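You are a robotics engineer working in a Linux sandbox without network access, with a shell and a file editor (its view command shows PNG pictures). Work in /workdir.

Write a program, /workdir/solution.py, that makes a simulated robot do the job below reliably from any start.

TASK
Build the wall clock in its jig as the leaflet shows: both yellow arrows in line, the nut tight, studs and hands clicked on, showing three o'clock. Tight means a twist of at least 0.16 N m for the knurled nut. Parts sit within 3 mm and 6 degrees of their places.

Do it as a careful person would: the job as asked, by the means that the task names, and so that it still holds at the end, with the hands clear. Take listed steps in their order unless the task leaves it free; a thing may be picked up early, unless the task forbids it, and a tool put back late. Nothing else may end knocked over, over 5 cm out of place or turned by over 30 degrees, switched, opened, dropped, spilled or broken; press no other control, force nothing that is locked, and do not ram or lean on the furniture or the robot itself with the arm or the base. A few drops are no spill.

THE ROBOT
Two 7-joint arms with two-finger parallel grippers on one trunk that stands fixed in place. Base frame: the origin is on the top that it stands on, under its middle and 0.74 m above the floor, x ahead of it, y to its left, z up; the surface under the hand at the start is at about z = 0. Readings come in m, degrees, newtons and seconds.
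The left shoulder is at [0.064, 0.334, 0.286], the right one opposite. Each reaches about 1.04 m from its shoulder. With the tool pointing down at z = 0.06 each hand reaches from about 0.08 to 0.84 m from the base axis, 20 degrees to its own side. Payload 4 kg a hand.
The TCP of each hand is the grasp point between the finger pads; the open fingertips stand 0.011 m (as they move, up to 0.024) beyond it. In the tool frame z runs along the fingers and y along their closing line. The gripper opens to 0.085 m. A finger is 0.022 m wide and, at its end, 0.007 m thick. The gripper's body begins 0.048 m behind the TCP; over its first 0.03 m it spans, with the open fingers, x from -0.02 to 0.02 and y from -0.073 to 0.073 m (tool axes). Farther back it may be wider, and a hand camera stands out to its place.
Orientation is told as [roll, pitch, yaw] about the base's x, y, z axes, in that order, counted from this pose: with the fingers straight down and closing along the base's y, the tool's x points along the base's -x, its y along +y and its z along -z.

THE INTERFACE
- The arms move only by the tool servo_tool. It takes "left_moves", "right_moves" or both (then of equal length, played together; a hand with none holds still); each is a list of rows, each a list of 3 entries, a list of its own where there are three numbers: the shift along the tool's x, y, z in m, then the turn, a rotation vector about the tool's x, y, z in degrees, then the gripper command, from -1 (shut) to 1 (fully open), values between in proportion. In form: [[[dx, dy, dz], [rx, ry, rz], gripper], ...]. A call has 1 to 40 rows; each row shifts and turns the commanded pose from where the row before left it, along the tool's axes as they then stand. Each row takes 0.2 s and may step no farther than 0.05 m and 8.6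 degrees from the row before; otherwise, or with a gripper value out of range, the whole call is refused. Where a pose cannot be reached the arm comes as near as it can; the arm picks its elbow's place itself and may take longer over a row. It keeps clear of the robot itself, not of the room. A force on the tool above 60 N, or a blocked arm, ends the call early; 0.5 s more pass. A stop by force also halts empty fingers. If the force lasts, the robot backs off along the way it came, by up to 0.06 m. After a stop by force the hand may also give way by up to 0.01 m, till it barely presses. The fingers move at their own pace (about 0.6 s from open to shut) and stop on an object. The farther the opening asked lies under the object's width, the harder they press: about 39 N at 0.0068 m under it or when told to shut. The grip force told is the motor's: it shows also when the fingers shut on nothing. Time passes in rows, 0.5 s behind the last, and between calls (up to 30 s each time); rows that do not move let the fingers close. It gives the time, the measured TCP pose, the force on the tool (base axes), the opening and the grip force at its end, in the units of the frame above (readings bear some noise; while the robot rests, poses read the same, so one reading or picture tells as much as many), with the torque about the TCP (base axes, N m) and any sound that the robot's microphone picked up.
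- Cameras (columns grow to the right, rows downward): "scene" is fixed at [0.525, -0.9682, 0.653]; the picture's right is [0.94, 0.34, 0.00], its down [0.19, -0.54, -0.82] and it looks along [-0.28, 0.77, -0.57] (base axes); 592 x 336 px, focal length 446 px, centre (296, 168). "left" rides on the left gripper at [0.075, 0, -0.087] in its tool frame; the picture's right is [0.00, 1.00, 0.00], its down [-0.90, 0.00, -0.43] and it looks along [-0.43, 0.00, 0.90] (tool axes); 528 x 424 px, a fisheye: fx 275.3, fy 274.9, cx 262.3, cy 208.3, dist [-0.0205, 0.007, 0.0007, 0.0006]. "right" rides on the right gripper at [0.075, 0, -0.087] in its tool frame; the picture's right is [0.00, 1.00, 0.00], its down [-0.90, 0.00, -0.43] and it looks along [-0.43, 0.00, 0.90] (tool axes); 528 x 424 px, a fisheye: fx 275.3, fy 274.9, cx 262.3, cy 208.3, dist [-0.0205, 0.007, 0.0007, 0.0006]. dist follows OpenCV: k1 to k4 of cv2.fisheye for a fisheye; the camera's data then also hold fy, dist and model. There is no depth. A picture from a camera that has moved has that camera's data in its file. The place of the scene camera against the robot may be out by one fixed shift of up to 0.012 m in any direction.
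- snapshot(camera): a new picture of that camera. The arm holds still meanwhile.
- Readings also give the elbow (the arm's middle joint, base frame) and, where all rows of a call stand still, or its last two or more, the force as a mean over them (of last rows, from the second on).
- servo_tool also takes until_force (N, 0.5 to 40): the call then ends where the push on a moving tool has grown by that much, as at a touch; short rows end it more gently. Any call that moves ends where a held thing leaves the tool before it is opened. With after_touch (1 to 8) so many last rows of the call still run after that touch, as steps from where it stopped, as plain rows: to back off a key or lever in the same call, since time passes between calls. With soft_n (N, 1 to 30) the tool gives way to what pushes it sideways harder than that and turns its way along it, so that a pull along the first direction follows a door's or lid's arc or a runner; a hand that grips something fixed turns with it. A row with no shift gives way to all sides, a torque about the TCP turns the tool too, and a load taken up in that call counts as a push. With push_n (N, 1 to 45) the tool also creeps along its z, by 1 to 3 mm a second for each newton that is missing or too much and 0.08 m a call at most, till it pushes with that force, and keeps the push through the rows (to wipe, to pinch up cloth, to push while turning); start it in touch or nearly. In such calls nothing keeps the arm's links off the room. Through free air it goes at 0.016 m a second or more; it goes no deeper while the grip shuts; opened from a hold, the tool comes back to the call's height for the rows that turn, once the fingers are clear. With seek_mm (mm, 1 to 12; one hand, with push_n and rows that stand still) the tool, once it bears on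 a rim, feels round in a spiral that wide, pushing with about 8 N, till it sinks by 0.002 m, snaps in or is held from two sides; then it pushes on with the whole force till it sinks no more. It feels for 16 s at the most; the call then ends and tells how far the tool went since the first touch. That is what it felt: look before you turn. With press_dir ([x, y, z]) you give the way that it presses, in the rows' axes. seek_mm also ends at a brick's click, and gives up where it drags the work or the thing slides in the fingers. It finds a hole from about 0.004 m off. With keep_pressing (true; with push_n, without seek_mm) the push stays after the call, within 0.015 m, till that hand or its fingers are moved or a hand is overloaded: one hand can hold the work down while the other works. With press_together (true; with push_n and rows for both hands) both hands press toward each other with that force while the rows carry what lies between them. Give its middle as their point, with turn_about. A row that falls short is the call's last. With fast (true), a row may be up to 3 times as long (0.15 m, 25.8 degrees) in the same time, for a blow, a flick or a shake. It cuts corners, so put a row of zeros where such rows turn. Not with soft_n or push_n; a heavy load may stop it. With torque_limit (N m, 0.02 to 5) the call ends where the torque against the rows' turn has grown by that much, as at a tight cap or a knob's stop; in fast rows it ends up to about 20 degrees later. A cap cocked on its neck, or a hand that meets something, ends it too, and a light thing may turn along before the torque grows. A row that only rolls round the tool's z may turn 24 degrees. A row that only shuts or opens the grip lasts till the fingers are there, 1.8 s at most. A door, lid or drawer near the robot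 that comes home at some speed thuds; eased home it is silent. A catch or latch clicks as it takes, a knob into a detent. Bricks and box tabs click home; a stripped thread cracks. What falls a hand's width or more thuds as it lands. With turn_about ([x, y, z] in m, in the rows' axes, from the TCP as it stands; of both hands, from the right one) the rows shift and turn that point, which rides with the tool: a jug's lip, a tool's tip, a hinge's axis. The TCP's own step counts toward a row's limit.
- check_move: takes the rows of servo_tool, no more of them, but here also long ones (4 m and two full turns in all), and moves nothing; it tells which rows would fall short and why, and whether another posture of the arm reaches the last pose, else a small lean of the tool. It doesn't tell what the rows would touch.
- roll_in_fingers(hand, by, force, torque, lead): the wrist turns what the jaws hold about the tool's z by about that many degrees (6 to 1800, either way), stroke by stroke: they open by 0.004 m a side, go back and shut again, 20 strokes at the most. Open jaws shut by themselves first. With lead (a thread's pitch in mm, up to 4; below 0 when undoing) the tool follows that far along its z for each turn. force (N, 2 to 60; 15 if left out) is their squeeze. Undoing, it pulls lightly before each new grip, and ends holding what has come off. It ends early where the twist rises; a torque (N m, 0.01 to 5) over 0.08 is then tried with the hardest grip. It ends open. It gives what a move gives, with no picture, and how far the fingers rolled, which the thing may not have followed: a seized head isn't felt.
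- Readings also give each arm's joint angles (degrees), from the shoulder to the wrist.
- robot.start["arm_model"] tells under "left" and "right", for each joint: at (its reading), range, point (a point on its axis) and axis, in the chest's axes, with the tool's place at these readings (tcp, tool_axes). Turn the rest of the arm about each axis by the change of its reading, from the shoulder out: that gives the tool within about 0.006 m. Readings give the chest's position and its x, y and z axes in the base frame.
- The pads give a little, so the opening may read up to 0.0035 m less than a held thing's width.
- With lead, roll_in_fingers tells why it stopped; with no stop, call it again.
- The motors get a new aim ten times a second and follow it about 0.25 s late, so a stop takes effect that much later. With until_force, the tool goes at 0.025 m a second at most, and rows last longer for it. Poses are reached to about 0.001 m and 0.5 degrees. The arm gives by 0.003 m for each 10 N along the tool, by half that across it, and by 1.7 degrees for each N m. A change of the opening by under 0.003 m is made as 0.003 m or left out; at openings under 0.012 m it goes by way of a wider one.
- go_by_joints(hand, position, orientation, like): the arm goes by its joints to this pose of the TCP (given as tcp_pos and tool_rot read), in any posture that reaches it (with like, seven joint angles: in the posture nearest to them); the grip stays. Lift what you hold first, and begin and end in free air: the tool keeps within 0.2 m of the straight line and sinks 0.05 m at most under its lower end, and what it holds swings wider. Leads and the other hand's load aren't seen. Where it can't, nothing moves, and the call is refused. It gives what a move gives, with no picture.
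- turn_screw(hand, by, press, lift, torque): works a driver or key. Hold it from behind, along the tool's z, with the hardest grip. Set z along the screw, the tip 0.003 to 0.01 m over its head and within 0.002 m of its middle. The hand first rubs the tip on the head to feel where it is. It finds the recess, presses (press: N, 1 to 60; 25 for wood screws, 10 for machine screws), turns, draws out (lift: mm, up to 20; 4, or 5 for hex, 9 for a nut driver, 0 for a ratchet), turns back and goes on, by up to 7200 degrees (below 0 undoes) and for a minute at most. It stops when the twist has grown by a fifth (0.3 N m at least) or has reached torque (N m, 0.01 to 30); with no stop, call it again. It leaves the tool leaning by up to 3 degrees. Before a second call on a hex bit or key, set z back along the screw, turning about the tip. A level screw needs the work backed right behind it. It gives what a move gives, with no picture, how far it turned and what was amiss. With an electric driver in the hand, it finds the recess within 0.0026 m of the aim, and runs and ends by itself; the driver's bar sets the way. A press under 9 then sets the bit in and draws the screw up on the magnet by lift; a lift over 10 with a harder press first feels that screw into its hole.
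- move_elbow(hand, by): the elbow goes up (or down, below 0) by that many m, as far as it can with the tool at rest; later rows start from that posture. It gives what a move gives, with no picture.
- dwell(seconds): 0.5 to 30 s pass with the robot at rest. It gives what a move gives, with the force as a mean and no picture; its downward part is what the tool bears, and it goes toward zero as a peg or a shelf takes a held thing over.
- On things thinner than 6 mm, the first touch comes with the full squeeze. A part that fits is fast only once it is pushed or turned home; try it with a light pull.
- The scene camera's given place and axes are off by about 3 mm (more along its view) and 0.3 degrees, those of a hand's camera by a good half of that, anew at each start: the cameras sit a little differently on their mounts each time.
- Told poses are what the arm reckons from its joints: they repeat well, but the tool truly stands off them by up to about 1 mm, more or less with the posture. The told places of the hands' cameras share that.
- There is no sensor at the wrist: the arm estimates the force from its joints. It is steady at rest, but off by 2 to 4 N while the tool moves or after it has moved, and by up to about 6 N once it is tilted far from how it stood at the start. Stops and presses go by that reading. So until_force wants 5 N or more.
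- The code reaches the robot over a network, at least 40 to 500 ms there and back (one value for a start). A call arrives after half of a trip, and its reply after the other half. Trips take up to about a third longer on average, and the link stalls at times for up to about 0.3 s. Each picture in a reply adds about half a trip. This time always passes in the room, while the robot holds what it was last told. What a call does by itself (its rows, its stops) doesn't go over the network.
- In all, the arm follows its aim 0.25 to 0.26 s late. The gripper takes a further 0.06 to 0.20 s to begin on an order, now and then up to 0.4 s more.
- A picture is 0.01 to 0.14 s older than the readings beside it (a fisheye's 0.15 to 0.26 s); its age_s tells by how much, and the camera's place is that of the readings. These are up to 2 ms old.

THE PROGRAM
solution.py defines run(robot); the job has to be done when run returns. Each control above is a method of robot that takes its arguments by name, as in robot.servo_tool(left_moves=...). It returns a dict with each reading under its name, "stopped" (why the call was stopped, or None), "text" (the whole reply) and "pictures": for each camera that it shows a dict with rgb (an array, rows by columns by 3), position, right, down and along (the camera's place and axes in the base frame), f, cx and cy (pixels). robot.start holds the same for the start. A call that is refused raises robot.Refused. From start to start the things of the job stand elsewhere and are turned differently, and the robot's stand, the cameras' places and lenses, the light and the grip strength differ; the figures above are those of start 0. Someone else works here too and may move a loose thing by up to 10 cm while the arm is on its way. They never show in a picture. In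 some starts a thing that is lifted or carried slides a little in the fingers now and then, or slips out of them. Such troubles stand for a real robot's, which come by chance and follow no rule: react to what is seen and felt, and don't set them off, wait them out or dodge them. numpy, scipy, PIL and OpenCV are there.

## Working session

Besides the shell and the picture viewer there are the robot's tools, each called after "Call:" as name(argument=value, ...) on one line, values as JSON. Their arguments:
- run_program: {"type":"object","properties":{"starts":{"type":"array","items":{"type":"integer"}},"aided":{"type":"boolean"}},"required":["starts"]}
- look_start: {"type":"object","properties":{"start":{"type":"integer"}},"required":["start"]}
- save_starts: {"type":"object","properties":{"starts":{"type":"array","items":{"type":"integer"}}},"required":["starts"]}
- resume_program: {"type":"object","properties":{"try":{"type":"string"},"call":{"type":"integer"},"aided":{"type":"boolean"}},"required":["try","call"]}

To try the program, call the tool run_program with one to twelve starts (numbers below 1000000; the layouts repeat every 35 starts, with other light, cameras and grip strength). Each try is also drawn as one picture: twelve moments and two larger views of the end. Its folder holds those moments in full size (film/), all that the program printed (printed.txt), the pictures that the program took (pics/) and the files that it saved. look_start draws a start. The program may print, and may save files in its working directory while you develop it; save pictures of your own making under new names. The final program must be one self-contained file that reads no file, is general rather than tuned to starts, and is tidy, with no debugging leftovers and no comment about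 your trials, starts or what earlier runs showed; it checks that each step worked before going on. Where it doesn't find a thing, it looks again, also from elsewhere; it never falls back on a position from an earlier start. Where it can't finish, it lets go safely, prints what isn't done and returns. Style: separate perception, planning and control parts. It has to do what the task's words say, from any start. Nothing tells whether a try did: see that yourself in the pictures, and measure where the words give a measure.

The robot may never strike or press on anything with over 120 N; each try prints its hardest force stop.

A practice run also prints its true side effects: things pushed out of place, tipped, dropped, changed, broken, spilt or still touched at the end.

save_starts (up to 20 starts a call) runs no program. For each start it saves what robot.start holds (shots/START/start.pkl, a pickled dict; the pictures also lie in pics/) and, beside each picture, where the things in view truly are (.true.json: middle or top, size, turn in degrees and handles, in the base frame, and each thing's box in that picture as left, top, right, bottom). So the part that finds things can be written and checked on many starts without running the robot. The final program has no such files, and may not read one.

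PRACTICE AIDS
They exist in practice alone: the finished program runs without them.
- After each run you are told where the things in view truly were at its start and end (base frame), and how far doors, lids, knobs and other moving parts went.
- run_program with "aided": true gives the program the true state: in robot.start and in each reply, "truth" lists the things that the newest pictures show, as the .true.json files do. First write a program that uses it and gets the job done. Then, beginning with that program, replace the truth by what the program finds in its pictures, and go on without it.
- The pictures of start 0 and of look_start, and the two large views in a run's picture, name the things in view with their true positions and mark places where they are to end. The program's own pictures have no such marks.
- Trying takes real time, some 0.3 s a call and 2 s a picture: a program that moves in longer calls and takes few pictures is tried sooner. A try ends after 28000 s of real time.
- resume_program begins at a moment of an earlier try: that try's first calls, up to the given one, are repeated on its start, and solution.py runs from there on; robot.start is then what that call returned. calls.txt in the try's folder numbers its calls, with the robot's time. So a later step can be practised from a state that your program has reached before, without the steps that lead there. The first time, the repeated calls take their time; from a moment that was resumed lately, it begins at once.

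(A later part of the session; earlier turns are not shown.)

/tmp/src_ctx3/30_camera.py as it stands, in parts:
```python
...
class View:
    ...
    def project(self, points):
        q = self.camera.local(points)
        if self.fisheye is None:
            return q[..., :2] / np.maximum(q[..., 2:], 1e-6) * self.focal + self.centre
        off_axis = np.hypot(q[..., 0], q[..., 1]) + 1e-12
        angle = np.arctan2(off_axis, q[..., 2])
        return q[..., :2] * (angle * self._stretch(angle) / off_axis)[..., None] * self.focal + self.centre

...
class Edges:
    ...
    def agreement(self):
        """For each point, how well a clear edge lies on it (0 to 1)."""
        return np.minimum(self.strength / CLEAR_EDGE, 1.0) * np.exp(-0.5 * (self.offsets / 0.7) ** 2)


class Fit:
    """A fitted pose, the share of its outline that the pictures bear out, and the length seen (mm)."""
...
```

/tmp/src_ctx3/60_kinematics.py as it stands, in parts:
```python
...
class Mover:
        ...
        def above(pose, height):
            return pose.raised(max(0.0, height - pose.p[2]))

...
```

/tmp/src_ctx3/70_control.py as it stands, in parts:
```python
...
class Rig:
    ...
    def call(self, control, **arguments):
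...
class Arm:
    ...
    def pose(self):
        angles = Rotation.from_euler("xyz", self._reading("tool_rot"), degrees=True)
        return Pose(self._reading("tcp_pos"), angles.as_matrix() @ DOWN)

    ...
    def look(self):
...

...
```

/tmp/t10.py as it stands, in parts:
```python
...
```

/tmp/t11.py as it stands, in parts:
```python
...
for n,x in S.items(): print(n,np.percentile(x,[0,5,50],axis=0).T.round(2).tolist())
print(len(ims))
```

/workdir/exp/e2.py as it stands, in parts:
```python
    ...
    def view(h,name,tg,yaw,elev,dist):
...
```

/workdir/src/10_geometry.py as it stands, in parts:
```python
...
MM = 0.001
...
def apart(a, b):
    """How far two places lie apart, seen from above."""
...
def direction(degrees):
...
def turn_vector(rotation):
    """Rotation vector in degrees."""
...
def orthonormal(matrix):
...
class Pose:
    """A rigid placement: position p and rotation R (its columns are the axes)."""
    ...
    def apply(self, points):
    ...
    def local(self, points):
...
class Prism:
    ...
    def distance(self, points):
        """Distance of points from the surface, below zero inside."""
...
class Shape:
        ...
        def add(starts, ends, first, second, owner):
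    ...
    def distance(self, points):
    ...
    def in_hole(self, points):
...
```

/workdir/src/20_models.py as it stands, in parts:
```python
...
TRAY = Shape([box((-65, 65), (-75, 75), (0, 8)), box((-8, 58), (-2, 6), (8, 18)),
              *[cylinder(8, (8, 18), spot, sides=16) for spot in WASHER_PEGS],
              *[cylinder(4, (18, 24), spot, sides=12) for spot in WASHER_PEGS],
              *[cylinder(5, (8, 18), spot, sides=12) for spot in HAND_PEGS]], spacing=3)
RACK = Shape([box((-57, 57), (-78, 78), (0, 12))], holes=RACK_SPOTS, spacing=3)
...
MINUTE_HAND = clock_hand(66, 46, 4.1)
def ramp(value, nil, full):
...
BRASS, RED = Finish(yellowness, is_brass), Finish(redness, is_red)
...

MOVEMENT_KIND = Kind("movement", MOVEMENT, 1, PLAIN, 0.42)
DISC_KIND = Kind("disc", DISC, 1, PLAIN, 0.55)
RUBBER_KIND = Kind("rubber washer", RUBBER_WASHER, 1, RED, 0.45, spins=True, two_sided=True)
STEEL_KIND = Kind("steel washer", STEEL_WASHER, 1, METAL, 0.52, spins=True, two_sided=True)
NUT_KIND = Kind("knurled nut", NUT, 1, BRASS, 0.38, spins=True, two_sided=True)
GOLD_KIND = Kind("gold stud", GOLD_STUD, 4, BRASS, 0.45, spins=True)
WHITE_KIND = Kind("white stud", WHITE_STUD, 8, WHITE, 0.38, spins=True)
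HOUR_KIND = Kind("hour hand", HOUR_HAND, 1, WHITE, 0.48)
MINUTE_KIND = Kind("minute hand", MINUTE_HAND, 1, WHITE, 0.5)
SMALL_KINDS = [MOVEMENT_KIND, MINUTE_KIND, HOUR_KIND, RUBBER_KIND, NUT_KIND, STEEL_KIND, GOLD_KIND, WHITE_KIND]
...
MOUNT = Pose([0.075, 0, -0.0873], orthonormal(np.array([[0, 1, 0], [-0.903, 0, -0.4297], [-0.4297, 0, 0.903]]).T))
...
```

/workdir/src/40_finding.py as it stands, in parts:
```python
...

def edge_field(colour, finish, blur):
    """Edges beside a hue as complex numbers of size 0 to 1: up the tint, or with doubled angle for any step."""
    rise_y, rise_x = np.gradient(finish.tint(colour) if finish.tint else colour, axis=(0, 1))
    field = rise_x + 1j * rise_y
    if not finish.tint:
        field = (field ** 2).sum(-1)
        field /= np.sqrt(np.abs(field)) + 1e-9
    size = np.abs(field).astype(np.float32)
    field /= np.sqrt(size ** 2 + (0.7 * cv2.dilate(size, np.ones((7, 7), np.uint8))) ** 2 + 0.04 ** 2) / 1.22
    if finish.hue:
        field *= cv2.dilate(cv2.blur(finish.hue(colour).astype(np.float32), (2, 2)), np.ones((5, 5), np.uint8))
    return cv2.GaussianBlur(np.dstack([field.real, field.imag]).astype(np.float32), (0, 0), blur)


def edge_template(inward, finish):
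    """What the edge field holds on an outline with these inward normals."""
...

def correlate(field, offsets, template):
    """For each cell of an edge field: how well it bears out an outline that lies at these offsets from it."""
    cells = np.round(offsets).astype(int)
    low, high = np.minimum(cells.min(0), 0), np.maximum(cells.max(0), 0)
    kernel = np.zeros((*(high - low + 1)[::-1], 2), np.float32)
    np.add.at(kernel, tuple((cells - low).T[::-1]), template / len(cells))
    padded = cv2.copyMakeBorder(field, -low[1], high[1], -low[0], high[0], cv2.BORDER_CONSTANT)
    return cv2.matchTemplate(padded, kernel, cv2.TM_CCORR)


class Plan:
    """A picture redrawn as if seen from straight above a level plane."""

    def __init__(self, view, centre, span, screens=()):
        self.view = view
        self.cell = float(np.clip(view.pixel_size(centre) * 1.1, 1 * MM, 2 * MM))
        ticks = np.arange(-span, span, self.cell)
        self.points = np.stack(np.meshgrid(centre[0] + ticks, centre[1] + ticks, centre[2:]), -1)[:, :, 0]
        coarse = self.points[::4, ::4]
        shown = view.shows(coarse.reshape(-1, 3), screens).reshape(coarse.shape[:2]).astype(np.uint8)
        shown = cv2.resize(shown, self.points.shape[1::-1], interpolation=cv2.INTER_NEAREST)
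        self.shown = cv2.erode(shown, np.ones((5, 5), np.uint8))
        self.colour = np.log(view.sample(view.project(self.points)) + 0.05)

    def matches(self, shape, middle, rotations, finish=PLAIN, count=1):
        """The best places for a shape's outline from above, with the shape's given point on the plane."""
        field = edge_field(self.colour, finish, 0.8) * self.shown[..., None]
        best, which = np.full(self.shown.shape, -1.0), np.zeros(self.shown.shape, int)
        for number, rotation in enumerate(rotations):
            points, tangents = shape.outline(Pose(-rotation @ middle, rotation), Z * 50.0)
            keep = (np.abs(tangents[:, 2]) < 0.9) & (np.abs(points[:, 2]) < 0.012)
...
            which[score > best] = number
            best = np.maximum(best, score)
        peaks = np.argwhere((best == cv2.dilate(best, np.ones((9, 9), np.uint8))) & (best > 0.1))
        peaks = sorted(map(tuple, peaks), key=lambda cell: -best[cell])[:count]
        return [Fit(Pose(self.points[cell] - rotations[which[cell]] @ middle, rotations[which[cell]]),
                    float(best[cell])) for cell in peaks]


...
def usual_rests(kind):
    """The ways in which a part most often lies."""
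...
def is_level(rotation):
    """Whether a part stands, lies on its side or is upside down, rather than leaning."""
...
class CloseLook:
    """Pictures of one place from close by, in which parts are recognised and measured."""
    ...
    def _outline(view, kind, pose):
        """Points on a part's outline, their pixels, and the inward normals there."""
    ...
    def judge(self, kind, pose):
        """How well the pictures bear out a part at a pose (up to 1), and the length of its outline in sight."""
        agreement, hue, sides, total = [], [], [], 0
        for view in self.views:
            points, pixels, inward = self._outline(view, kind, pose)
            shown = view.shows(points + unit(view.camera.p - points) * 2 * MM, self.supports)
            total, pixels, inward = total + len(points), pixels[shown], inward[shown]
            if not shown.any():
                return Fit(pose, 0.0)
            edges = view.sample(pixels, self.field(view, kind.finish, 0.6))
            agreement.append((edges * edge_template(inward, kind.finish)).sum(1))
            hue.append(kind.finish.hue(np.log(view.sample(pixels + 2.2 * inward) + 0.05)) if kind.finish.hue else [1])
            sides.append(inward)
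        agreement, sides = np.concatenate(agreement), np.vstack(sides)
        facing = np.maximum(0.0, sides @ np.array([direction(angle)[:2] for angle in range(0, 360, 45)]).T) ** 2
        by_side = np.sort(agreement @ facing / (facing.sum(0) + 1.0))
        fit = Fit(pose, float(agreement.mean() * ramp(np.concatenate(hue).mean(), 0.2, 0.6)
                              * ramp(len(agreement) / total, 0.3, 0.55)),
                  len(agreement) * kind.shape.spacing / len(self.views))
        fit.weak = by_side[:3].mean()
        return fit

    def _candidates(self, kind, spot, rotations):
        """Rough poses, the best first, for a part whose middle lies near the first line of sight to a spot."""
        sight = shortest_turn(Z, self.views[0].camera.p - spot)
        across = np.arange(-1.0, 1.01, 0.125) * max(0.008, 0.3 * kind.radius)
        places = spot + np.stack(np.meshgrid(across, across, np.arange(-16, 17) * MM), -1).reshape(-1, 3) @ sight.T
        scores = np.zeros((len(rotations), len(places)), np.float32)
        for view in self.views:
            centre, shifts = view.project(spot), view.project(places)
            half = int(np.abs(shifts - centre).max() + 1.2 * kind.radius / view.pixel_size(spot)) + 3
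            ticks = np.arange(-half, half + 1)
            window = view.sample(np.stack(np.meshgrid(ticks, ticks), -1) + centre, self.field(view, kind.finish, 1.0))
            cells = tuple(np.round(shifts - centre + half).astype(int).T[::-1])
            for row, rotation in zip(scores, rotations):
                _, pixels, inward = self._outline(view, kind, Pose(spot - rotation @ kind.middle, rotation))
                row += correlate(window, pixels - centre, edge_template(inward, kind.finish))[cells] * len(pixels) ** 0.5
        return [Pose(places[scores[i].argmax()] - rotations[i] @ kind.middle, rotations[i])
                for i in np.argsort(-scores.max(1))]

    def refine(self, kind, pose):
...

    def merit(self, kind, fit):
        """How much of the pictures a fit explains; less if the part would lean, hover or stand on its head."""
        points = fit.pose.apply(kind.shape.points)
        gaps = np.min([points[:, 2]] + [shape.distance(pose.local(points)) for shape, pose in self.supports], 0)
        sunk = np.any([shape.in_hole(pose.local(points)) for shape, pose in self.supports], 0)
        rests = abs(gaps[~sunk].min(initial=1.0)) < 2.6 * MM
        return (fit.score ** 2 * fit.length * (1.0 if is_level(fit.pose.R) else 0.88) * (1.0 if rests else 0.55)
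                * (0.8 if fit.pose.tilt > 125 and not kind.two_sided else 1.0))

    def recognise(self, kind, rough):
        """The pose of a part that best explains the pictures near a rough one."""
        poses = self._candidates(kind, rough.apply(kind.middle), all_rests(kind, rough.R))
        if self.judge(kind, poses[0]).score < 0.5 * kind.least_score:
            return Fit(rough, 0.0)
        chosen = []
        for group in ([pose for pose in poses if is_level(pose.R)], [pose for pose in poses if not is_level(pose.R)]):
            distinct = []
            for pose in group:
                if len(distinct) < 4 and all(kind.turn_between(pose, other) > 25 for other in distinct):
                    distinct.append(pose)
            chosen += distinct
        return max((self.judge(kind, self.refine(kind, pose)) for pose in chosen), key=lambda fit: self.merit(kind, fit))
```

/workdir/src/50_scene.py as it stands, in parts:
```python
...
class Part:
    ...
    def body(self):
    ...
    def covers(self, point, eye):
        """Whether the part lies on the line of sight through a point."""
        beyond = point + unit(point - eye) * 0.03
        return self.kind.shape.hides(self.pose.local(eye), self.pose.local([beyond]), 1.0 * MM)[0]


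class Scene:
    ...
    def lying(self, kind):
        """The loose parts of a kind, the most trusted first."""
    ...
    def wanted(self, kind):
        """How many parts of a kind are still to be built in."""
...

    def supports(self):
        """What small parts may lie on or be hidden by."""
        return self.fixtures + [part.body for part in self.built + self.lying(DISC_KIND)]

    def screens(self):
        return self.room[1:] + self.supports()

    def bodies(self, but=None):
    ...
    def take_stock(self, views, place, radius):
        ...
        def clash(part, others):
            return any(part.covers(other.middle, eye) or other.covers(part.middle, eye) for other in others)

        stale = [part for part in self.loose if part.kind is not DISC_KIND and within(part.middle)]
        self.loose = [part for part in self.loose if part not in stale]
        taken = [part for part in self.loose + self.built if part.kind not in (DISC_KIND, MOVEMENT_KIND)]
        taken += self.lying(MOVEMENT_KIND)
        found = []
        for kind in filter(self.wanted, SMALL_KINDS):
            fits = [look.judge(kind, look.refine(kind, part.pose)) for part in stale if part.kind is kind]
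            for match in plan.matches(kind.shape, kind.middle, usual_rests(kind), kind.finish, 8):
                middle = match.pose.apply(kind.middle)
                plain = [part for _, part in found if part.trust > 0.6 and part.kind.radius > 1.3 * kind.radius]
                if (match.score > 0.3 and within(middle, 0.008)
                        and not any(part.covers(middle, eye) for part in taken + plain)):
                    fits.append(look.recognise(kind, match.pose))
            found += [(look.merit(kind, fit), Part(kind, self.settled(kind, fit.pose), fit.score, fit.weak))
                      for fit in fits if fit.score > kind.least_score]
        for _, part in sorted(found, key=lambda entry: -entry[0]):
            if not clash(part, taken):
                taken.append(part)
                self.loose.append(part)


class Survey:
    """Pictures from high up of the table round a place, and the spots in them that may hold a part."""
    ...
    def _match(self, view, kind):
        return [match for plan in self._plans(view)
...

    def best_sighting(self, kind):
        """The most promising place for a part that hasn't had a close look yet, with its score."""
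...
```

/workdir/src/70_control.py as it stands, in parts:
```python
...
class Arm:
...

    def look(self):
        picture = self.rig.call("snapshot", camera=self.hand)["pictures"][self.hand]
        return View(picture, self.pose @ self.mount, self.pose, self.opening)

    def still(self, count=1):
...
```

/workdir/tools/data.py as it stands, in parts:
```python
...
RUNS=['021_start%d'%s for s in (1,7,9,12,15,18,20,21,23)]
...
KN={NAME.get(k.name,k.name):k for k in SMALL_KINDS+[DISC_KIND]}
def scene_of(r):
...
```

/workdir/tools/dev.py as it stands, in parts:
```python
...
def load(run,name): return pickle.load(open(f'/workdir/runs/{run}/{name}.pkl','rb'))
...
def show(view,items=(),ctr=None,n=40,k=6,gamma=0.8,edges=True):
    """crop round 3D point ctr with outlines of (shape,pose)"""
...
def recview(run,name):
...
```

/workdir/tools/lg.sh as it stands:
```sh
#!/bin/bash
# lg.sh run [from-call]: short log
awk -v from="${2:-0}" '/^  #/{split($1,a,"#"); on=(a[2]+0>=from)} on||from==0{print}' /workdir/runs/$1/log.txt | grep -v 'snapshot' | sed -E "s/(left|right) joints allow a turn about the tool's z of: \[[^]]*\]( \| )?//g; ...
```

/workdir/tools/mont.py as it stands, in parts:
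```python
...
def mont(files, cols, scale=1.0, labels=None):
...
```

View /workdir/v/a.png

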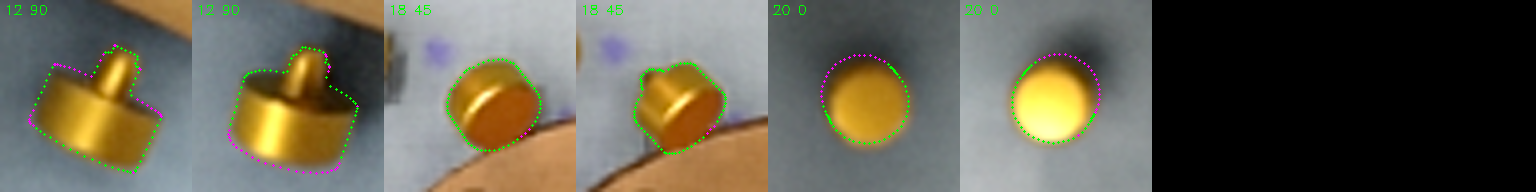

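```bash
cd /workdir; cat > /tmp/t16.py <<'E'
exec(open('/workdir/tools/data.py').read())
old=pickle.load(open('/tmp/t5_0.pkl','rb'))+pickle.load(open('/tmp/t5_1.pkl','rb')); KK={k.name:k for k in KN.values()}
for r in RUNS:
    E=[];D=[];A=[]
    for rr,th,name,res,vs in old:
        if rr!=r or name not in res: continue
        k=KK[name]; P=Pose(*res[name][3:])
        if abs(P.tilt-th['tilt'])<10: E.append((name[0],round((P.apply((k.shape.low+k.shape.high)/2)[2]-th['centre'][2])*1000,1)))
        for n in vs:
            d=load(r,n); T=Pose(*d['tool']); D.append(np.r_[T.local(d['pic']['position'])*1000, turn_vector(T.R.T@orthonormal(np.array([d['pic'][a] for a in('right','down','along')]).T)@MOUNT.R.T)]); A.append(d['pic'].get('age_s',0))
    print(r[9:],'sd',np.std(D,0).round(2),'age',np.round([min(A),max(A)],2),' '.join('%s%.1f'%e for e in E))
E
OMP_NUM_THREADS=1 python3 /tmp/t16.py; grep -n -B3 -A3 'v0000' /dev/null; sed -n 28,36p runs/021_start18/calls.txt;  sed -n 28,36p runs/021_start20/calls.txt
```

```text
1 sd [0.27 0.45 0.25 0.11 0.07 0.07] age [0.19 0.22] g-0.9 g0.2 w0.3 s0.3 h0.8 m0.6 r1.4 w0.3 w0.9 g0.2 w0.4 w2.3 w1.5 m-1.1
7 sd [0.25 0.33 0.23 0.1  0.07 0.04] age [0.23 0.26] g-0.7 w0.5 k0.2 h0.4 m1.1 w0.7 w0.6 g-0.1 g-0.1 m-0.2 w1.5 r-0.7 s0.2 w0.7 w0.6
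9 sd [0.32 0.65 0.67 0.1  0.07 0.06] age [0.18 0.23] w1.5 g-1.9 m2.7 h0.7 s-0.0 r-0.4 w0.8 w0.6 w-0.2 k-0.4 g0.5 w-0.6 g-0.1 m-0.7 w0.4
12 sd [0.39 0.41 0.34 0.12 0.07 0.07] age [0.16 0.19] g0.6 g-1.7 m1.7 s-1.0 r-0.7 h2.0 g-0.2 w0.5 w-0.0 w0.9 w0.5 w0.8 m0.0 g1.9
15 sd [0.22 0.42 0.31 0.07 0.07 0.05] age [0.21 0.24] g0.5 w1.3 m-0.4 h-0.8 s-0.7 k-1.2 g-0.9 w1.0 g-1.9 r-0.3 w1.2 w1.0 w1.1 m-1.6 w-0.7
18 sd [0.24 0.26 0.25 0.08 0.06 0.04] age [0.18 0.21] g0.1 w0.4 w-0.4 m-0.6 h-2.5 k-2.5 s-2.6 r0.9 w0.5 g-1.0 m1.9 w0.4 w3.8 g0.2
20 sd [0.37 0.34 0.22 0.08 0.05 0.05] age [0.18 0.21] g0.3 h1.4 s0.9 r-0.5 k-0.6 w0.5 w0.6 g-1.5 w-0.1 m-0.2 w2.2 w0.4 w0.6
21 sd [0.41 0.52 0.34 0.14 0.08 0.07] age [0.21 0.24] g-0.7 m-1.2 h1.0 r-1.1 s0.4 k-1.9 g0.1 w1.9 w0.4 w1.4 g-0.8 w0.8 w-1.0 g-1.1 w0.4 m-0.5
23 sd [0.29 0.33 0.26 0.08 0.09 0.04] age [0.22 0.25] w0.9 k-0.4 s-0.1 h0.6 m0.3 g-1.3 r-0.2 w1.3 g-1.0 w2.6 g-0.7 w-0.2 w-0.2 m-0.7
28 69.1 s snapshot
29 71.4 s servo_tool
30 71.5 s snapshot
31 72.8 s servo_tool
32 72.8 s snapshot
33 74.8 s servo_tool
34 74.9 s snapshot
35 76.3 s servo_tool
36 76.3 s snapshot
28 69.1 s snapshot
29 71.5 s servo_tool
30 71.6 s snapshot
31 73.1 s servo_tool
32 73.2 s snapshot
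33 75.4 s servo_tool
34 75.6 s snapshot
35 76.9 s servo_tool
36 77.0 s snapshot
```

```bash
cd /workdir; python3 - <<'E'
p='/workdir/src/40_finding.py'; s=open(p).read()
a=s.index('def correlate'); b=s.index('class Plan:')
s=s[:a]+'''def correlate(field, offsets, template, low, high):
    """For the cells from low to high: how well an edge field bears out an outline at these offsets from them."""
    cells = np.round(offsets).astype(int)
    first, last = cells.min(0), cells.max(0)
    kernel = np.zeros((*(last - first + 1)[::-1], 2), np.float32)
    np.add.at(kernel, tuple((cells - first).T[::-1]), template / len(cells))
    shift = np.c_[np.eye(2), -(low + first)]
    window = cv2.warpAffine(field, shift, tuple(map(int, high - low + last - first + 1)), flags=cv2.INTER_NEAREST)
    return cv2.matchTemplate(window, kernel, cv2.TM_CCORR)


'''+s[b:]
s=s.replace('''            score = correlate(field, points[keep, :2] / self.cell, edge_template(np.cross(Z, tangents[keep]), finish))
''','''            score = correlate(field, points[keep, :2] / self.cell, edge_template(np.cross(Z, tangents[keep]), finish),
                              np.zeros(2), np.array(best.shape[::-1]) - 1)
''')
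a=s.index('            centre, shifts = view.project(spot)'); b=s.index('        return [Pose(places[scores[i]')
s=s[:a]+'''            field, centre = self.field(view, kind.finish, 1.0), view.project(spot)
            cells = np.round(np.clip(view.project(places), centre - 60, centre + 60)).astype(int)
            low, high = cells.min(0), cells.max(0)
            for row, rotation in zip(scores, rotations):
                _, pixels, inward = self._outline(view, kind, Pose(spot - rotation @ kind.middle, rotation))
                match = correlate(field, pixels - centre, edge_template(inward, kind.finish), low, high)
                row += match[tuple((cells - low).T[::-1])] * len(pixels) ** 0.4
'''+s[b:]
a=s.index('        by_side = np.sort'); b=s.index('    def _candidates')
s=s[:a]+'''        weakest_sides = np.sort(agreement @ facing / (facing.sum(0) + 1.0))[:3]
        score = (agreement.mean() + weakest_sides.mean()) / 2 * ramp(np.concatenate(hue).mean(), 0.2, 0.6)
        return Fit(pose, max(0.0, float(score * ramp(len(agreement) / total, 0.3, 0.55))),
                   len(agreement) * kind.shape.spacing / len(self.views))

'''+s[b:]
a=s.index('        rests = abs(gaps'); b=s.index('    def recognise')
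s=s[:a]+'''        resting = 0.45 + 0.55 * np.exp(-(gaps[~sunk].min(initial=1.0) / (3 * MM)) ** 2)
        return (fit.score ** 3 * fit.length * resting * (1.0 if is_level(fit.pose.R) else 0.85)
                * (0.8 if fit.pose.tilt > 125 and not kind.two_sided else 1.0))

'''+s[b:]
open(p,'w').write(s)
p='/workdir/src/50_scene.py'; s=open(p).read()
s=s.replace("fit.score, fit.weak))","fit.score))")
s=s.replace('''    def supports(self):''','''    def missing(self, kind):
        """How many of the wanted parts of a kind haven't been found for sure."""
        return max(0, self.wanted(kind) - sum(part.trust > kind.least_score + 0.08 for part in self.lying(kind)))

    def supports(self):''')
s=s.replace("filter(self.wanted, SMALL_KINDS)","filter(self.missing, SMALL_KINDS)")
s=s.replace("usual_rests(kind), kind.finish, 8):","usual_rests(kind), kind.finish, kind.count + 2):")
s=s.replace("part.trust > 0.6 and","part.trust > 0.55 and")
open(p,'w').write(s)
p='/workdir/src/20_models.py'; s=open(p).read()
for a,b in [("PLAIN, 0.42)","PLAIN, 0.38)"),("RED, 0.45,","RED, 0.42,"),("METAL, 0.52,","METAL, 0.48,"),("NUT, 1, BRASS, 0.38,","NUT, 1, BRASS, 0.33,"),("BRASS, 0.45,","BRASS, 0.38,"),("WHITE, 0.38,","WHITE, 0.36,"),("WHITE, 0.48)","WHITE, 0.48)"),("WHITE, 0.5)","WHITE, 0.5)")]:
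    assert a in s; s=s.replace(a,b)
open(p,'w').write(s)
p='/workdir/src/70_control.py'; s=open(p).read()
s=s.replace('''    def look(self):
''','''    def look(self):
        """A picture, taken once the arm has come to rest."""
        self.rig.call("dwell", seconds=0.5)
''')
open(p,'w').write(s)
E
export OMP_NUM_THREADS=1; (timeout 560 python3 /tmp/t10.py 0 & timeout 560 python3 /tmp/t10.py 1; wait); python3 /tmp/t11.py | sed "s/'//g"
```

```text
1 3.0s missed [] {movem: 1, minut: 1, hour : 1, rubbe: 1, knurl: 1, steel: 1, gold : 3, white: 7}
7 3.2s missed [] {movem: 1, minut: 1, hour : 1, rubbe: 1, knurl: 1, steel: 1, gold : 3, white: 6}
9 3.3s missed [] {movem: 1, minut: 1, hour : 1, rubbe: 1, knurl: 1, steel: 1, gold : 4, white: 6}
12 3.4s missed [(gold hour stud, 0)] {movem: 1, minut: 1, hour : 1, rubbe: 1, knurl: 1, steel: 1, gold : 3, white: 6}
15 3.2s missed [] {movem: 1, minut: 1, hour : 1, rubbe: 1, knurl: 1, steel: 1, gold : 3, white: 7}
18 3.9s missed [] {movem: 1, minut: 1, hour : 1, rubbe: 1, knurl: 1, steel: 1, gold : 4, white: 7}
20 2.2s missed [] {movem: 1, minut: 3, hour : 1, rubbe: 1, knurl: 1, steel: 1, gold : 3, white: 7}
21 2.9s missed [(white hour stud, 90)] {movem: 1, minut: 1, hour : 1, rubbe: 1, knurl: 1, steel: 1, gold : 4, white: 6}
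23 2.5s missed [] {movem: 1, minut: 1, hour : 1, rubbe: 1, knurl: 1, steel: 1, gold : 3, white: 7}
gold stud [[0.42, 0.5, 0.64], [1.0, 1.0, 1.0]]
knurled nut [[0.4, 0.41, 0.53], [1.0, 1.0, 1.0]]
white stud [[0.38, 0.44, 0.55], [1.0, 1.0, 1.0]]
rubber washer [[0.62, 0.63, 0.67], [1.0, 1.0, 1.0]]
steel washer [[0.65, 0.68, 0.75], [1.0, 1.0, 1.0]]
minute hand [[0.6, 0.63, 0.75], [1.0, 1.0, 1.0]]
hour hand [[0.56, 0.58, 0.76], [1.0, 1.0, 1.0]]
movement [[0.52, 0.53, 0.58], [1.0, 1.0, 1.0]]
17
```

View /workdir/v/a.png

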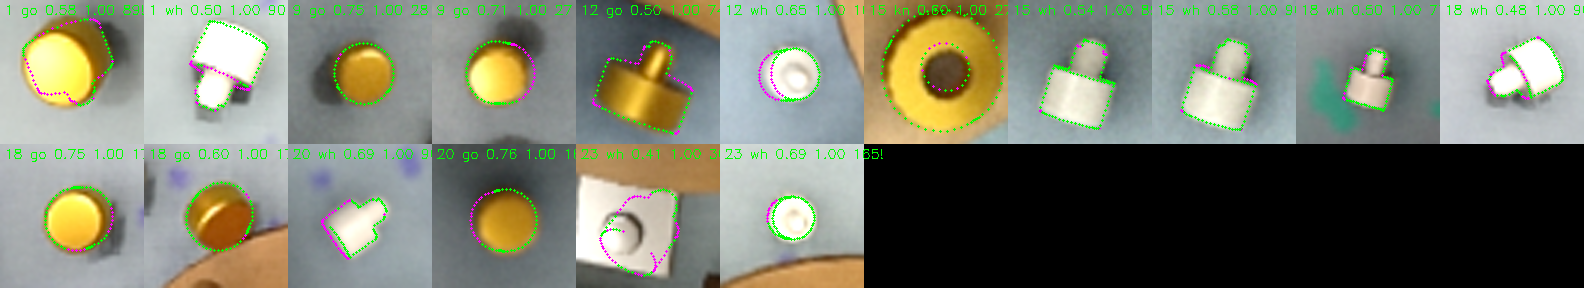

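```bash
cd /workdir; cat > /tmp/t17.py <<'E'
exec(open('/workdir/tools/data.py').read())
out={**pickle.load(open('/tmp/t10_0.pkl','rb')),**pickle.load(open('/tmp/t10_1.pkl','rb'))}; ims=[]
r='021_start20'; d,sc=scene_of(r)
print([t for t in d['known'] if 'minute' in t['name']])
for name,p,R,tr,vs in out[r][1]:
    if name=='minute hand':
        P=Pose(p,R); print(p*1000,P.yaw,P.tilt,tr,vs); ims+=[show(recview(r,v),[(MINUTE_HAND,P,whiteness)],P.apply([.03,0,0]),n=70,k=2) for v in vs[:1]]
r='021_start21'; d,sc=scene_of(r); got=[Pose(p,R).p for n,p,R,t in out[r][0]]
for e in d['index']:
    if e['kind']=='close' and min(np.linalg.norm(g-e['thing']['centre']) for g in got)>.008 and 'stud' in e['thing']['name']:
        ims+=[show(recview(r,v),[],np.array(e['thing']['centre']),n=70,k=2) for v in e['views']]
cv2.imwrite('v/b.png',mont(ims,6))
E
OMP_NUM_THREADS=1 python3 /tmp/t17.py
```

```text
[{'name': 'minute hand', 'centre': [0.458, -0.256, 0.013], 'size': [0.014, 0.073, 0.007], 'yaw': -37.0, 'tilt': 90, 'foot_top_z': [0.003, 0.023]}]
[ 431.93692067 -240.8622345    15.06139291] -35.706198474633716 90.0122073989383 (0.6395017266771756, True) ['v0034', 'v0036']
[ 432.16507951 -240.6604476    15.06027748] -36.474797827199005 89.99420654659238 (0.6937680695806486, True) ['v0038', 'v0040']
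[ 432.16478453 -240.66484243   15.06014195] -36.49090691667246 89.98304929087253 (0.6932224206572337, True) ['v0038', 'v0040']
[ 432.2159469  -240.69480293   15.06010926] -36.43770699889167 89.98037517282187 (0.6931363237946204, True) ['v0038', 'v0040']
```

View /workdir/v/b.png

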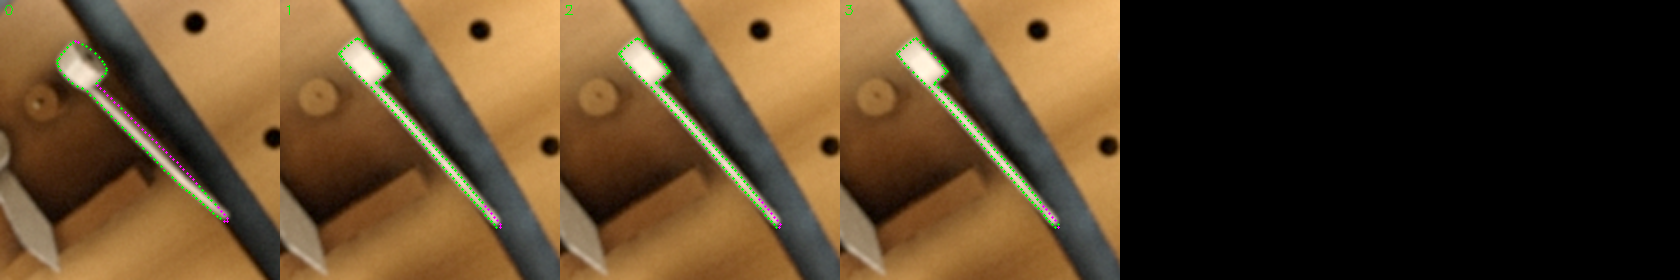

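```bash
cd /workdir; python3 - <<'E'
p='/workdir/src/40_finding.py'; s=open(p).read()
a=s.index('    def merit(self'); b=s.index('    def recognise')
s=s[:a]+'''    def merit(self, kind, fit):
        """How much of the pictures a fit explains; less if the part would hover, topple or stand on its head."""
        feet = fit.pose.apply(kind.feet)
        for shape, pose in self.supports:
            feet = feet[~shape.in_hole(pose.local(feet))]
        if not len(feet):
            return 0.0
        gaps = np.min([feet[:, 2]] + [shape.distance(pose.local(feet)) for shape, pose in self.supports], 0)
        contacts = feet[gaps < max(gaps.min(), 0.0) + 1.5 * MM] - fit.pose.apply(kind.shape.points.mean(0))
        overhang = (contacts @ COMPASS.T).min(0).max()
        return (fit.score ** 3 * fit.length * (0.45 + 0.55 * np.exp(-(gaps.min() / (3 * MM)) ** 2))
                * (1.0 - 0.4 * ramp(overhang, 1 * MM, 3 * MM)) * (1.0 if is_level(fit.pose.R) else 0.92)
                * (0.8 if fit.pose.tilt > 125 and not kind.two_sided else 1.0))

'''+s[b:]
s=s.replace("sides @ np.array([direction(angle)[:2] for angle in range(0, 360, 45)]).T)","sides @ COMPASS[:, :2].T)")
s=s.replace('''def edge_field(''','''COMPASS = np.array([direction(angle) for angle in range(0, 360, 45)])


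def edge_field(''')
open(p,'w').write(s)
p='/workdir/src/50_scene.py'; s=open(p).read()
s=s.replace("self.pose.local([beyond]), 1.0 * MM)","self.pose.local([beyond]), 2.2 * MM)")
open(p,'w').write(s)
E
export OMP_NUM_THREADS=1; (timeout 560 python3 /tmp/t10.py 0 & timeout 560 python3 /tmp/t10.py 1; wait); sed -i 's/^print(len(ims))/print([l for l in lab if l.endswith("!")])/' /tmp/t11.py; python3 /tmp/t11.py | sed "s/'//g" | grep -v '\[\[' | cut -c1-400
```

```text
1 2.9s missed [] {movem: 1, minut: 1, hour : 1, rubbe: 1, knurl: 1, steel: 1, gold : 3, white: 7}
7 3.1s missed [] {movem: 1, minut: 1, hour : 1, rubbe: 1, knurl: 1, steel: 1, gold : 3, white: 6}
9 3.4s missed [] {movem: 1, minut: 1, hour : 1, rubbe: 1, knurl: 1, steel: 1, gold : 4, white: 6}
12 3.4s missed [(gold hour stud, 0)] {movem: 1, minut: 1, hour : 1, rubbe: 1, knurl: 1, steel: 1, gold : 3, white: 6}
15 3.0s missed [] {movem: 1, minut: 1, hour : 1, rubbe: 1, knurl: 1, steel: 1, gold : 3, white: 7}
18 3.6s missed [] {movem: 1, minut: 1, hour : 1, rubbe: 1, knurl: 1, steel: 1, gold : 4, white: 7}
20 2.1s missed [] {movem: 1, minut: 1, hour : 1, rubbe: 1, knurl: 1, steel: 1, gold : 3, white: 7}
21 2.8s missed [(white hour stud, 90)] {movem: 1, minut: 1, hour : 1, rubbe: 1, knurl: 1, steel: 1, gold : 4, white: 6}
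23 2.4s missed [] {movem: 1, minut: 1, hour : 1, rubbe: 1, knurl: 1, steel: 1, gold : 3, white: 7}
[1 go 0.58 1.00 89!, 12 go 0.50 1.00 74!, 12 wh 0.65 1.00 162!, 15 kn 0.60 1.00 27!, 18 wh 0.50 1.00 77!, 18 go 0.75 1.00 171!, 18 go 0.60 1.00 179!, 20 mi 0.69 1.00 76!, 20 ru 0.74 1.00 13!, 20 go 0.76 1.00 165!, 23 wh 0.69 1.00 165!]
```

```bash
cd /workdir; cat > /tmp/t18.py <<'E'
exec(open('/workdir/tools/data.py').read())
res={}
for r in RUNS[int(sys.argv[1])::2]:
    d,sc=scene_of(r); S=Survey(sc,sc.jig.p,0.56); S.views=[recview(r,e['views'][0]) for e in d['index'] if e['kind']=='survey']; t=time.time(); o=[]
    for k in SMALL_KINDS[::-1]:
        S.checked=[]; seq=[]; T=[np.array(th['centre']) for th in d['known'] if KN[th['name']] is k]; O=[np.array(th['centre']) for th in d['known'] if KN[th['name']] is not k]; left=len(T)
        for i in range(k.count+5):
            s,p=S.best_sighting(k)
            if p is None: break
            S.checked.append(p); hit=[c for c in T if apart(c,p)<.02]; oth=any(apart(c,p)<.03 for c in O); left-=len(hit)
            if hit or not oth: seq.append(('%d' if hit else '(%d)')%(s*100))
            if left<=0 and len(seq)>k.count: break
        o.append(k.name[:2]+' '+' '.join(seq)+('!' if left>0 else ''))
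    print(r[9:],'%.0fs'%(time.time()-t),' | '.join(o))
E
export OMP_NUM_THREADS=1; (python3 /tmp/t18.py 0 & python3 /tmp/t18.py 1; wait); bash tools/lg.sh 016_start0 | grep roll_in | cut -c1-200 | head -9
```

```text
7 38s wh 75 75 71 71 69 68 (67) (49) (48) | go 79 (78) 77 76 | st (41) (39) (35)! | kn 49 (29) | ru 42 | ho (48) (45) (45) (44)! | mi (48) (47) (44) (42) (41)! | mo 56 (34)
12 39s wh 79 76 76 (71) 70 (67) 67 59 (55) | go 81 80 79 59 (14) | st (37) (35)! | kn 59 | ru 45 | ho (70) (62) (55) (43) (41)! | mi (62) (55) 51 | mo 55 (34)
18 39s wh 74 73 (63) 62 61 61 (60) 59 (46) | go 80 78 72 70 (17) | st (44) (34)! | kn 57 | ru 34 | ho 45 (43) | mi (45) (43) 40 | mo 59 (28)
21 29s wh 66 62 61 60 60 (59) 58 51 (49) | go 80 78 72 71 (23) | st (43) (43) (30)! | kn 62 (24) | ru 37 | ho (54) (48) 44 | mi 56 (44) | mo 53 (37)
1 38s wh 69 66 64 63 (62) 62 (58) (53) 51 | go 78 (77) 71 70 (22) | st (35) (35) (34) (33)! | kn 52 (45) | ru 48 | ho (58) (54) (54) (45) (41)! | mi (52) 47 | mo 53 (35)
9 31s wh (75) 72 71 71 (69) 69 67 65 (53) | go 81 81 (80) 74 (21) | st (45) (36)! | kn 61 (21) | ru 44 | ho (56) (56) (49) (47)! | mi 66 (57) | mo 58 (39)
15 38s wh 78 76 (73) 72 (72) 71 66 (55) 53 | go 79 (79) 79 71 (34) | st (45) (45)! | kn 66 (24) | ru 43 | ho (51) (49) (48) (47) (47) (46)! | mi (49) (48) (48) (47) 47 | mo 56 (36)
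20 38s wh (81) 79 78 77 75 (72) 71 67 (59) | go 81 78 (78) 75 (14) | st (50)! | kn 65 (17) | ru 40 | ho 51 (51) | mi 62 (45) | mo 71 (38)
23 36s wh 69 69 69 65 65 (64) (60) (56) 55 | go 81 78 (67) 40 (28) | st (38) (36)! | kn 53 (33) | ru 37 | ho (48) (48) (45) (45) 43 | mi 56 (47) | mo 63 (36)
 #1 roll_in_fingers {'by': 180, 'force': 15, 'torque': 0.25, 'lead': 1.0} t=279.9 r n=0 p=[ 322.9 -129. 98.6] r=[0.2, 0.0, 135.3] F=[0.4, -3.2, -1.0] M=[0.19, 0.08, -0.27] w=0.0357 g=0.0 
 #4 roll_in_fingers {'by': 360, 'force': 15, 'torque': 0.25, 'lead': 1.0} t=312.6 r n=0 p=[ 324.2 -129.1 91.3] r=[-0.2, 0.3, 135.1] F=[2.3, -1.8, 0.3] M=[0.06, 0.34, -0.14] w=0.0357 g=0.0 
 #7 roll_in_fingers {'by': 360, 'force': 15, 'torque': 0.25, 'lead': 1.0} t=345.5 r n=0 p=[ 324.6 -130.1 91. ] r=[0.2, -0.1, 135.0] F=[0.8, -1.7, -0.8] M=[-0.07, 0.05, -0.18] w=0.0357 g=0.1 
 #10 roll_in_fingers {'by': 360, 'force': 15, 'torque': 0.25, 'lead': 1.0} t=378.5 r n=0 p=[ 324.1 -129. 91.9] r=[0.3, -0.2, 135.0] F=[0.3, -1.1, -0.6] M=[-0.06, -0.03, 0.04] w=0.0357 g=0.1 
 #13 roll_in_fingers {'by': 360, 'force': 15, 'torque': 0.25, 'lead': 1.0} t=411.5 r n=0 p=[ 324.2 -129.2 91.4] r=[-0.1, -0.2, 134.6] F=[0.7, -1.2, -0.5] M=[0.07, -0.03, -0.24] w=0.0357 g=0.0 
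 #16 roll_in_fingers {'by': 360, 'force': 15, 'torque': 0.25, 'lead': 1.0} t=444.4 r n=0 p=[ 324.6 -130. 91.4] r=[-0.7, -0.1, 134.6] F=[-0.2, -2.2, 0.4] M=[0.15, 0.02, -0.02] w=0.0357 g=0.1 
 #19 roll_in_fingers {'by': 360, 'force': 15, 'torque': 0.25, 'lead': 1.0} t=472.5 r n=0 p=[ 325. -128.9 91. ] r=[0.0, -0.4, 175.4] F=[1.6, -2.3, -1.0] M=[0.17, 0.2, 0.02] w=0.0357 g=0.1 the twist at 
 #22 roll_in_fingers {'by': 180, 'force': 15, 'torque': 0.25, 'lead': 1.0} t=485.3 r n=0 p=[ 325.3 -129.1 92.1] r=[0.1, -0.2, 152.1] F=[-1.8, -1.0, 0.1] M=[-0.03, -0.19, -0.06] w=0.0363 g=0.1 the twis
 #25 roll_in_fingers {'by': 180, 'force': 15, 'torque': 0.5, 'lead': 1.0} t=507.4 r n=0 p=[ 325.1 -129.2 91.4] r=[-0.2, 0.1, 152.5] F=[-0.3, -0.9, 1.6] M=[-0.09, 0.09, -0.07] w=0.0357 g=0.0 
```

```bash
cd /workdir; python3 - <<'E'
p='/workdir/src/50_scene.py'; s=open(p).read()
s=s.replace('''        return self.room[1:] + self.supports()
''','''        """What stands high enough to hide parts from above."""
        return self.room[1:] + [body for body in self.supports() if body[0] not in (TRAY, RACK)]
''')
s=s.replace('''        return [match for plan in self._plans(view)
                for match in plan.matches(kind.shape, kind.middle, usual_rests(kind), kind.finish, 4 + 2 * kind.count)]
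''','''        look = CloseLook([view], [])
        return [Fit(match.pose, (match.score + look.judge(kind, look.refine(kind, match.pose)).score) / 2)
                for plan in self._plans(view)
                for match in plan.matches(kind.shape, kind.middle, usual_rests(kind), kind.finish, 6 + kind.count)]
''')
open(p,'w').write(s)
E
export OMP_NUM_THREADS=1; (python3 /tmp/t18.py 0 & python3 /tmp/t18.py 1; wait)
```

```text
7 40s wh 66 61 (61) 60 58 55 46 (42) (39) | go 76 71 (70) 69 | st 75 (34) | kn 64 (18) | ru 82 (5) | ho 67 (40) | mi 67 (40) | mo 58 (23)
12 42s wh 68 63 (62) 61 59 (57) 56 50 (47) | go 76 73 68 48 (15) | st 75 (36) | kn 58 (7) | ru 83 | ho 69 (60) | mi 68 (59) | mo 58 (29)
18 42s wh 55 (49) (49) 48 46 43 43 42 (41) | go 75 72 69 59 (11) | st 74 (38) | kn 65 | ru 80 | ho 67 (45) | mi 64 (38) | mo 60 (18)
21 32s wh 61 58 54 49 45 (40) (38) (38) 37! | go 77 71 71 58 (15) | st 72 (41) | kn 60 (20) | ru 78 (5) | ho 62 (47) | mi 70 (36) | mo 50 (26)
1 41s wh (53) 52 46 46 (43) 41 (41) (39) 38 (38)! | go (73) 71 69 68 (17) | st 73 (32) | kn 49 (34) | ru 82 | ho 63 (51) | mi 65 (41) | mo 56 (25)
9 33s wh (75) 66 65 61 (58) 58 (53) (52) 44 (42) (39)! | go 77 (72) 70 56 (14) | st 76 (33) | kn 59 (18) | ru 81 | ho 72 (44) | mi 75 (42) | mo 58 (26)
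15 43s wh (64) 63 (63) 63 59 58 54 47 (42) | go 75 74 (70) 67 (26) | st 77 (41) | kn 63 (22) | ru 82 | ho 69 (42) | mi 56 (41) | mo 58 (37)
20 42s wh (70) 69 (67) 66 63 (62) 58 58 57 | go 68 67 65 (64) (10) | st 78 (47) | kn 60 | ru 83 | ho 67 (43) | mi 63 (46) | mo 69 (24)
23 41s wh 60 (58) 57 54 54 48 (45) (41) 40 | go 75 70 (60) 41 (22) | st 73 (33) | kn 46 (21) | ru 82 | ho 67 (40) | mi 69 (41) | mo 61 (21)
```

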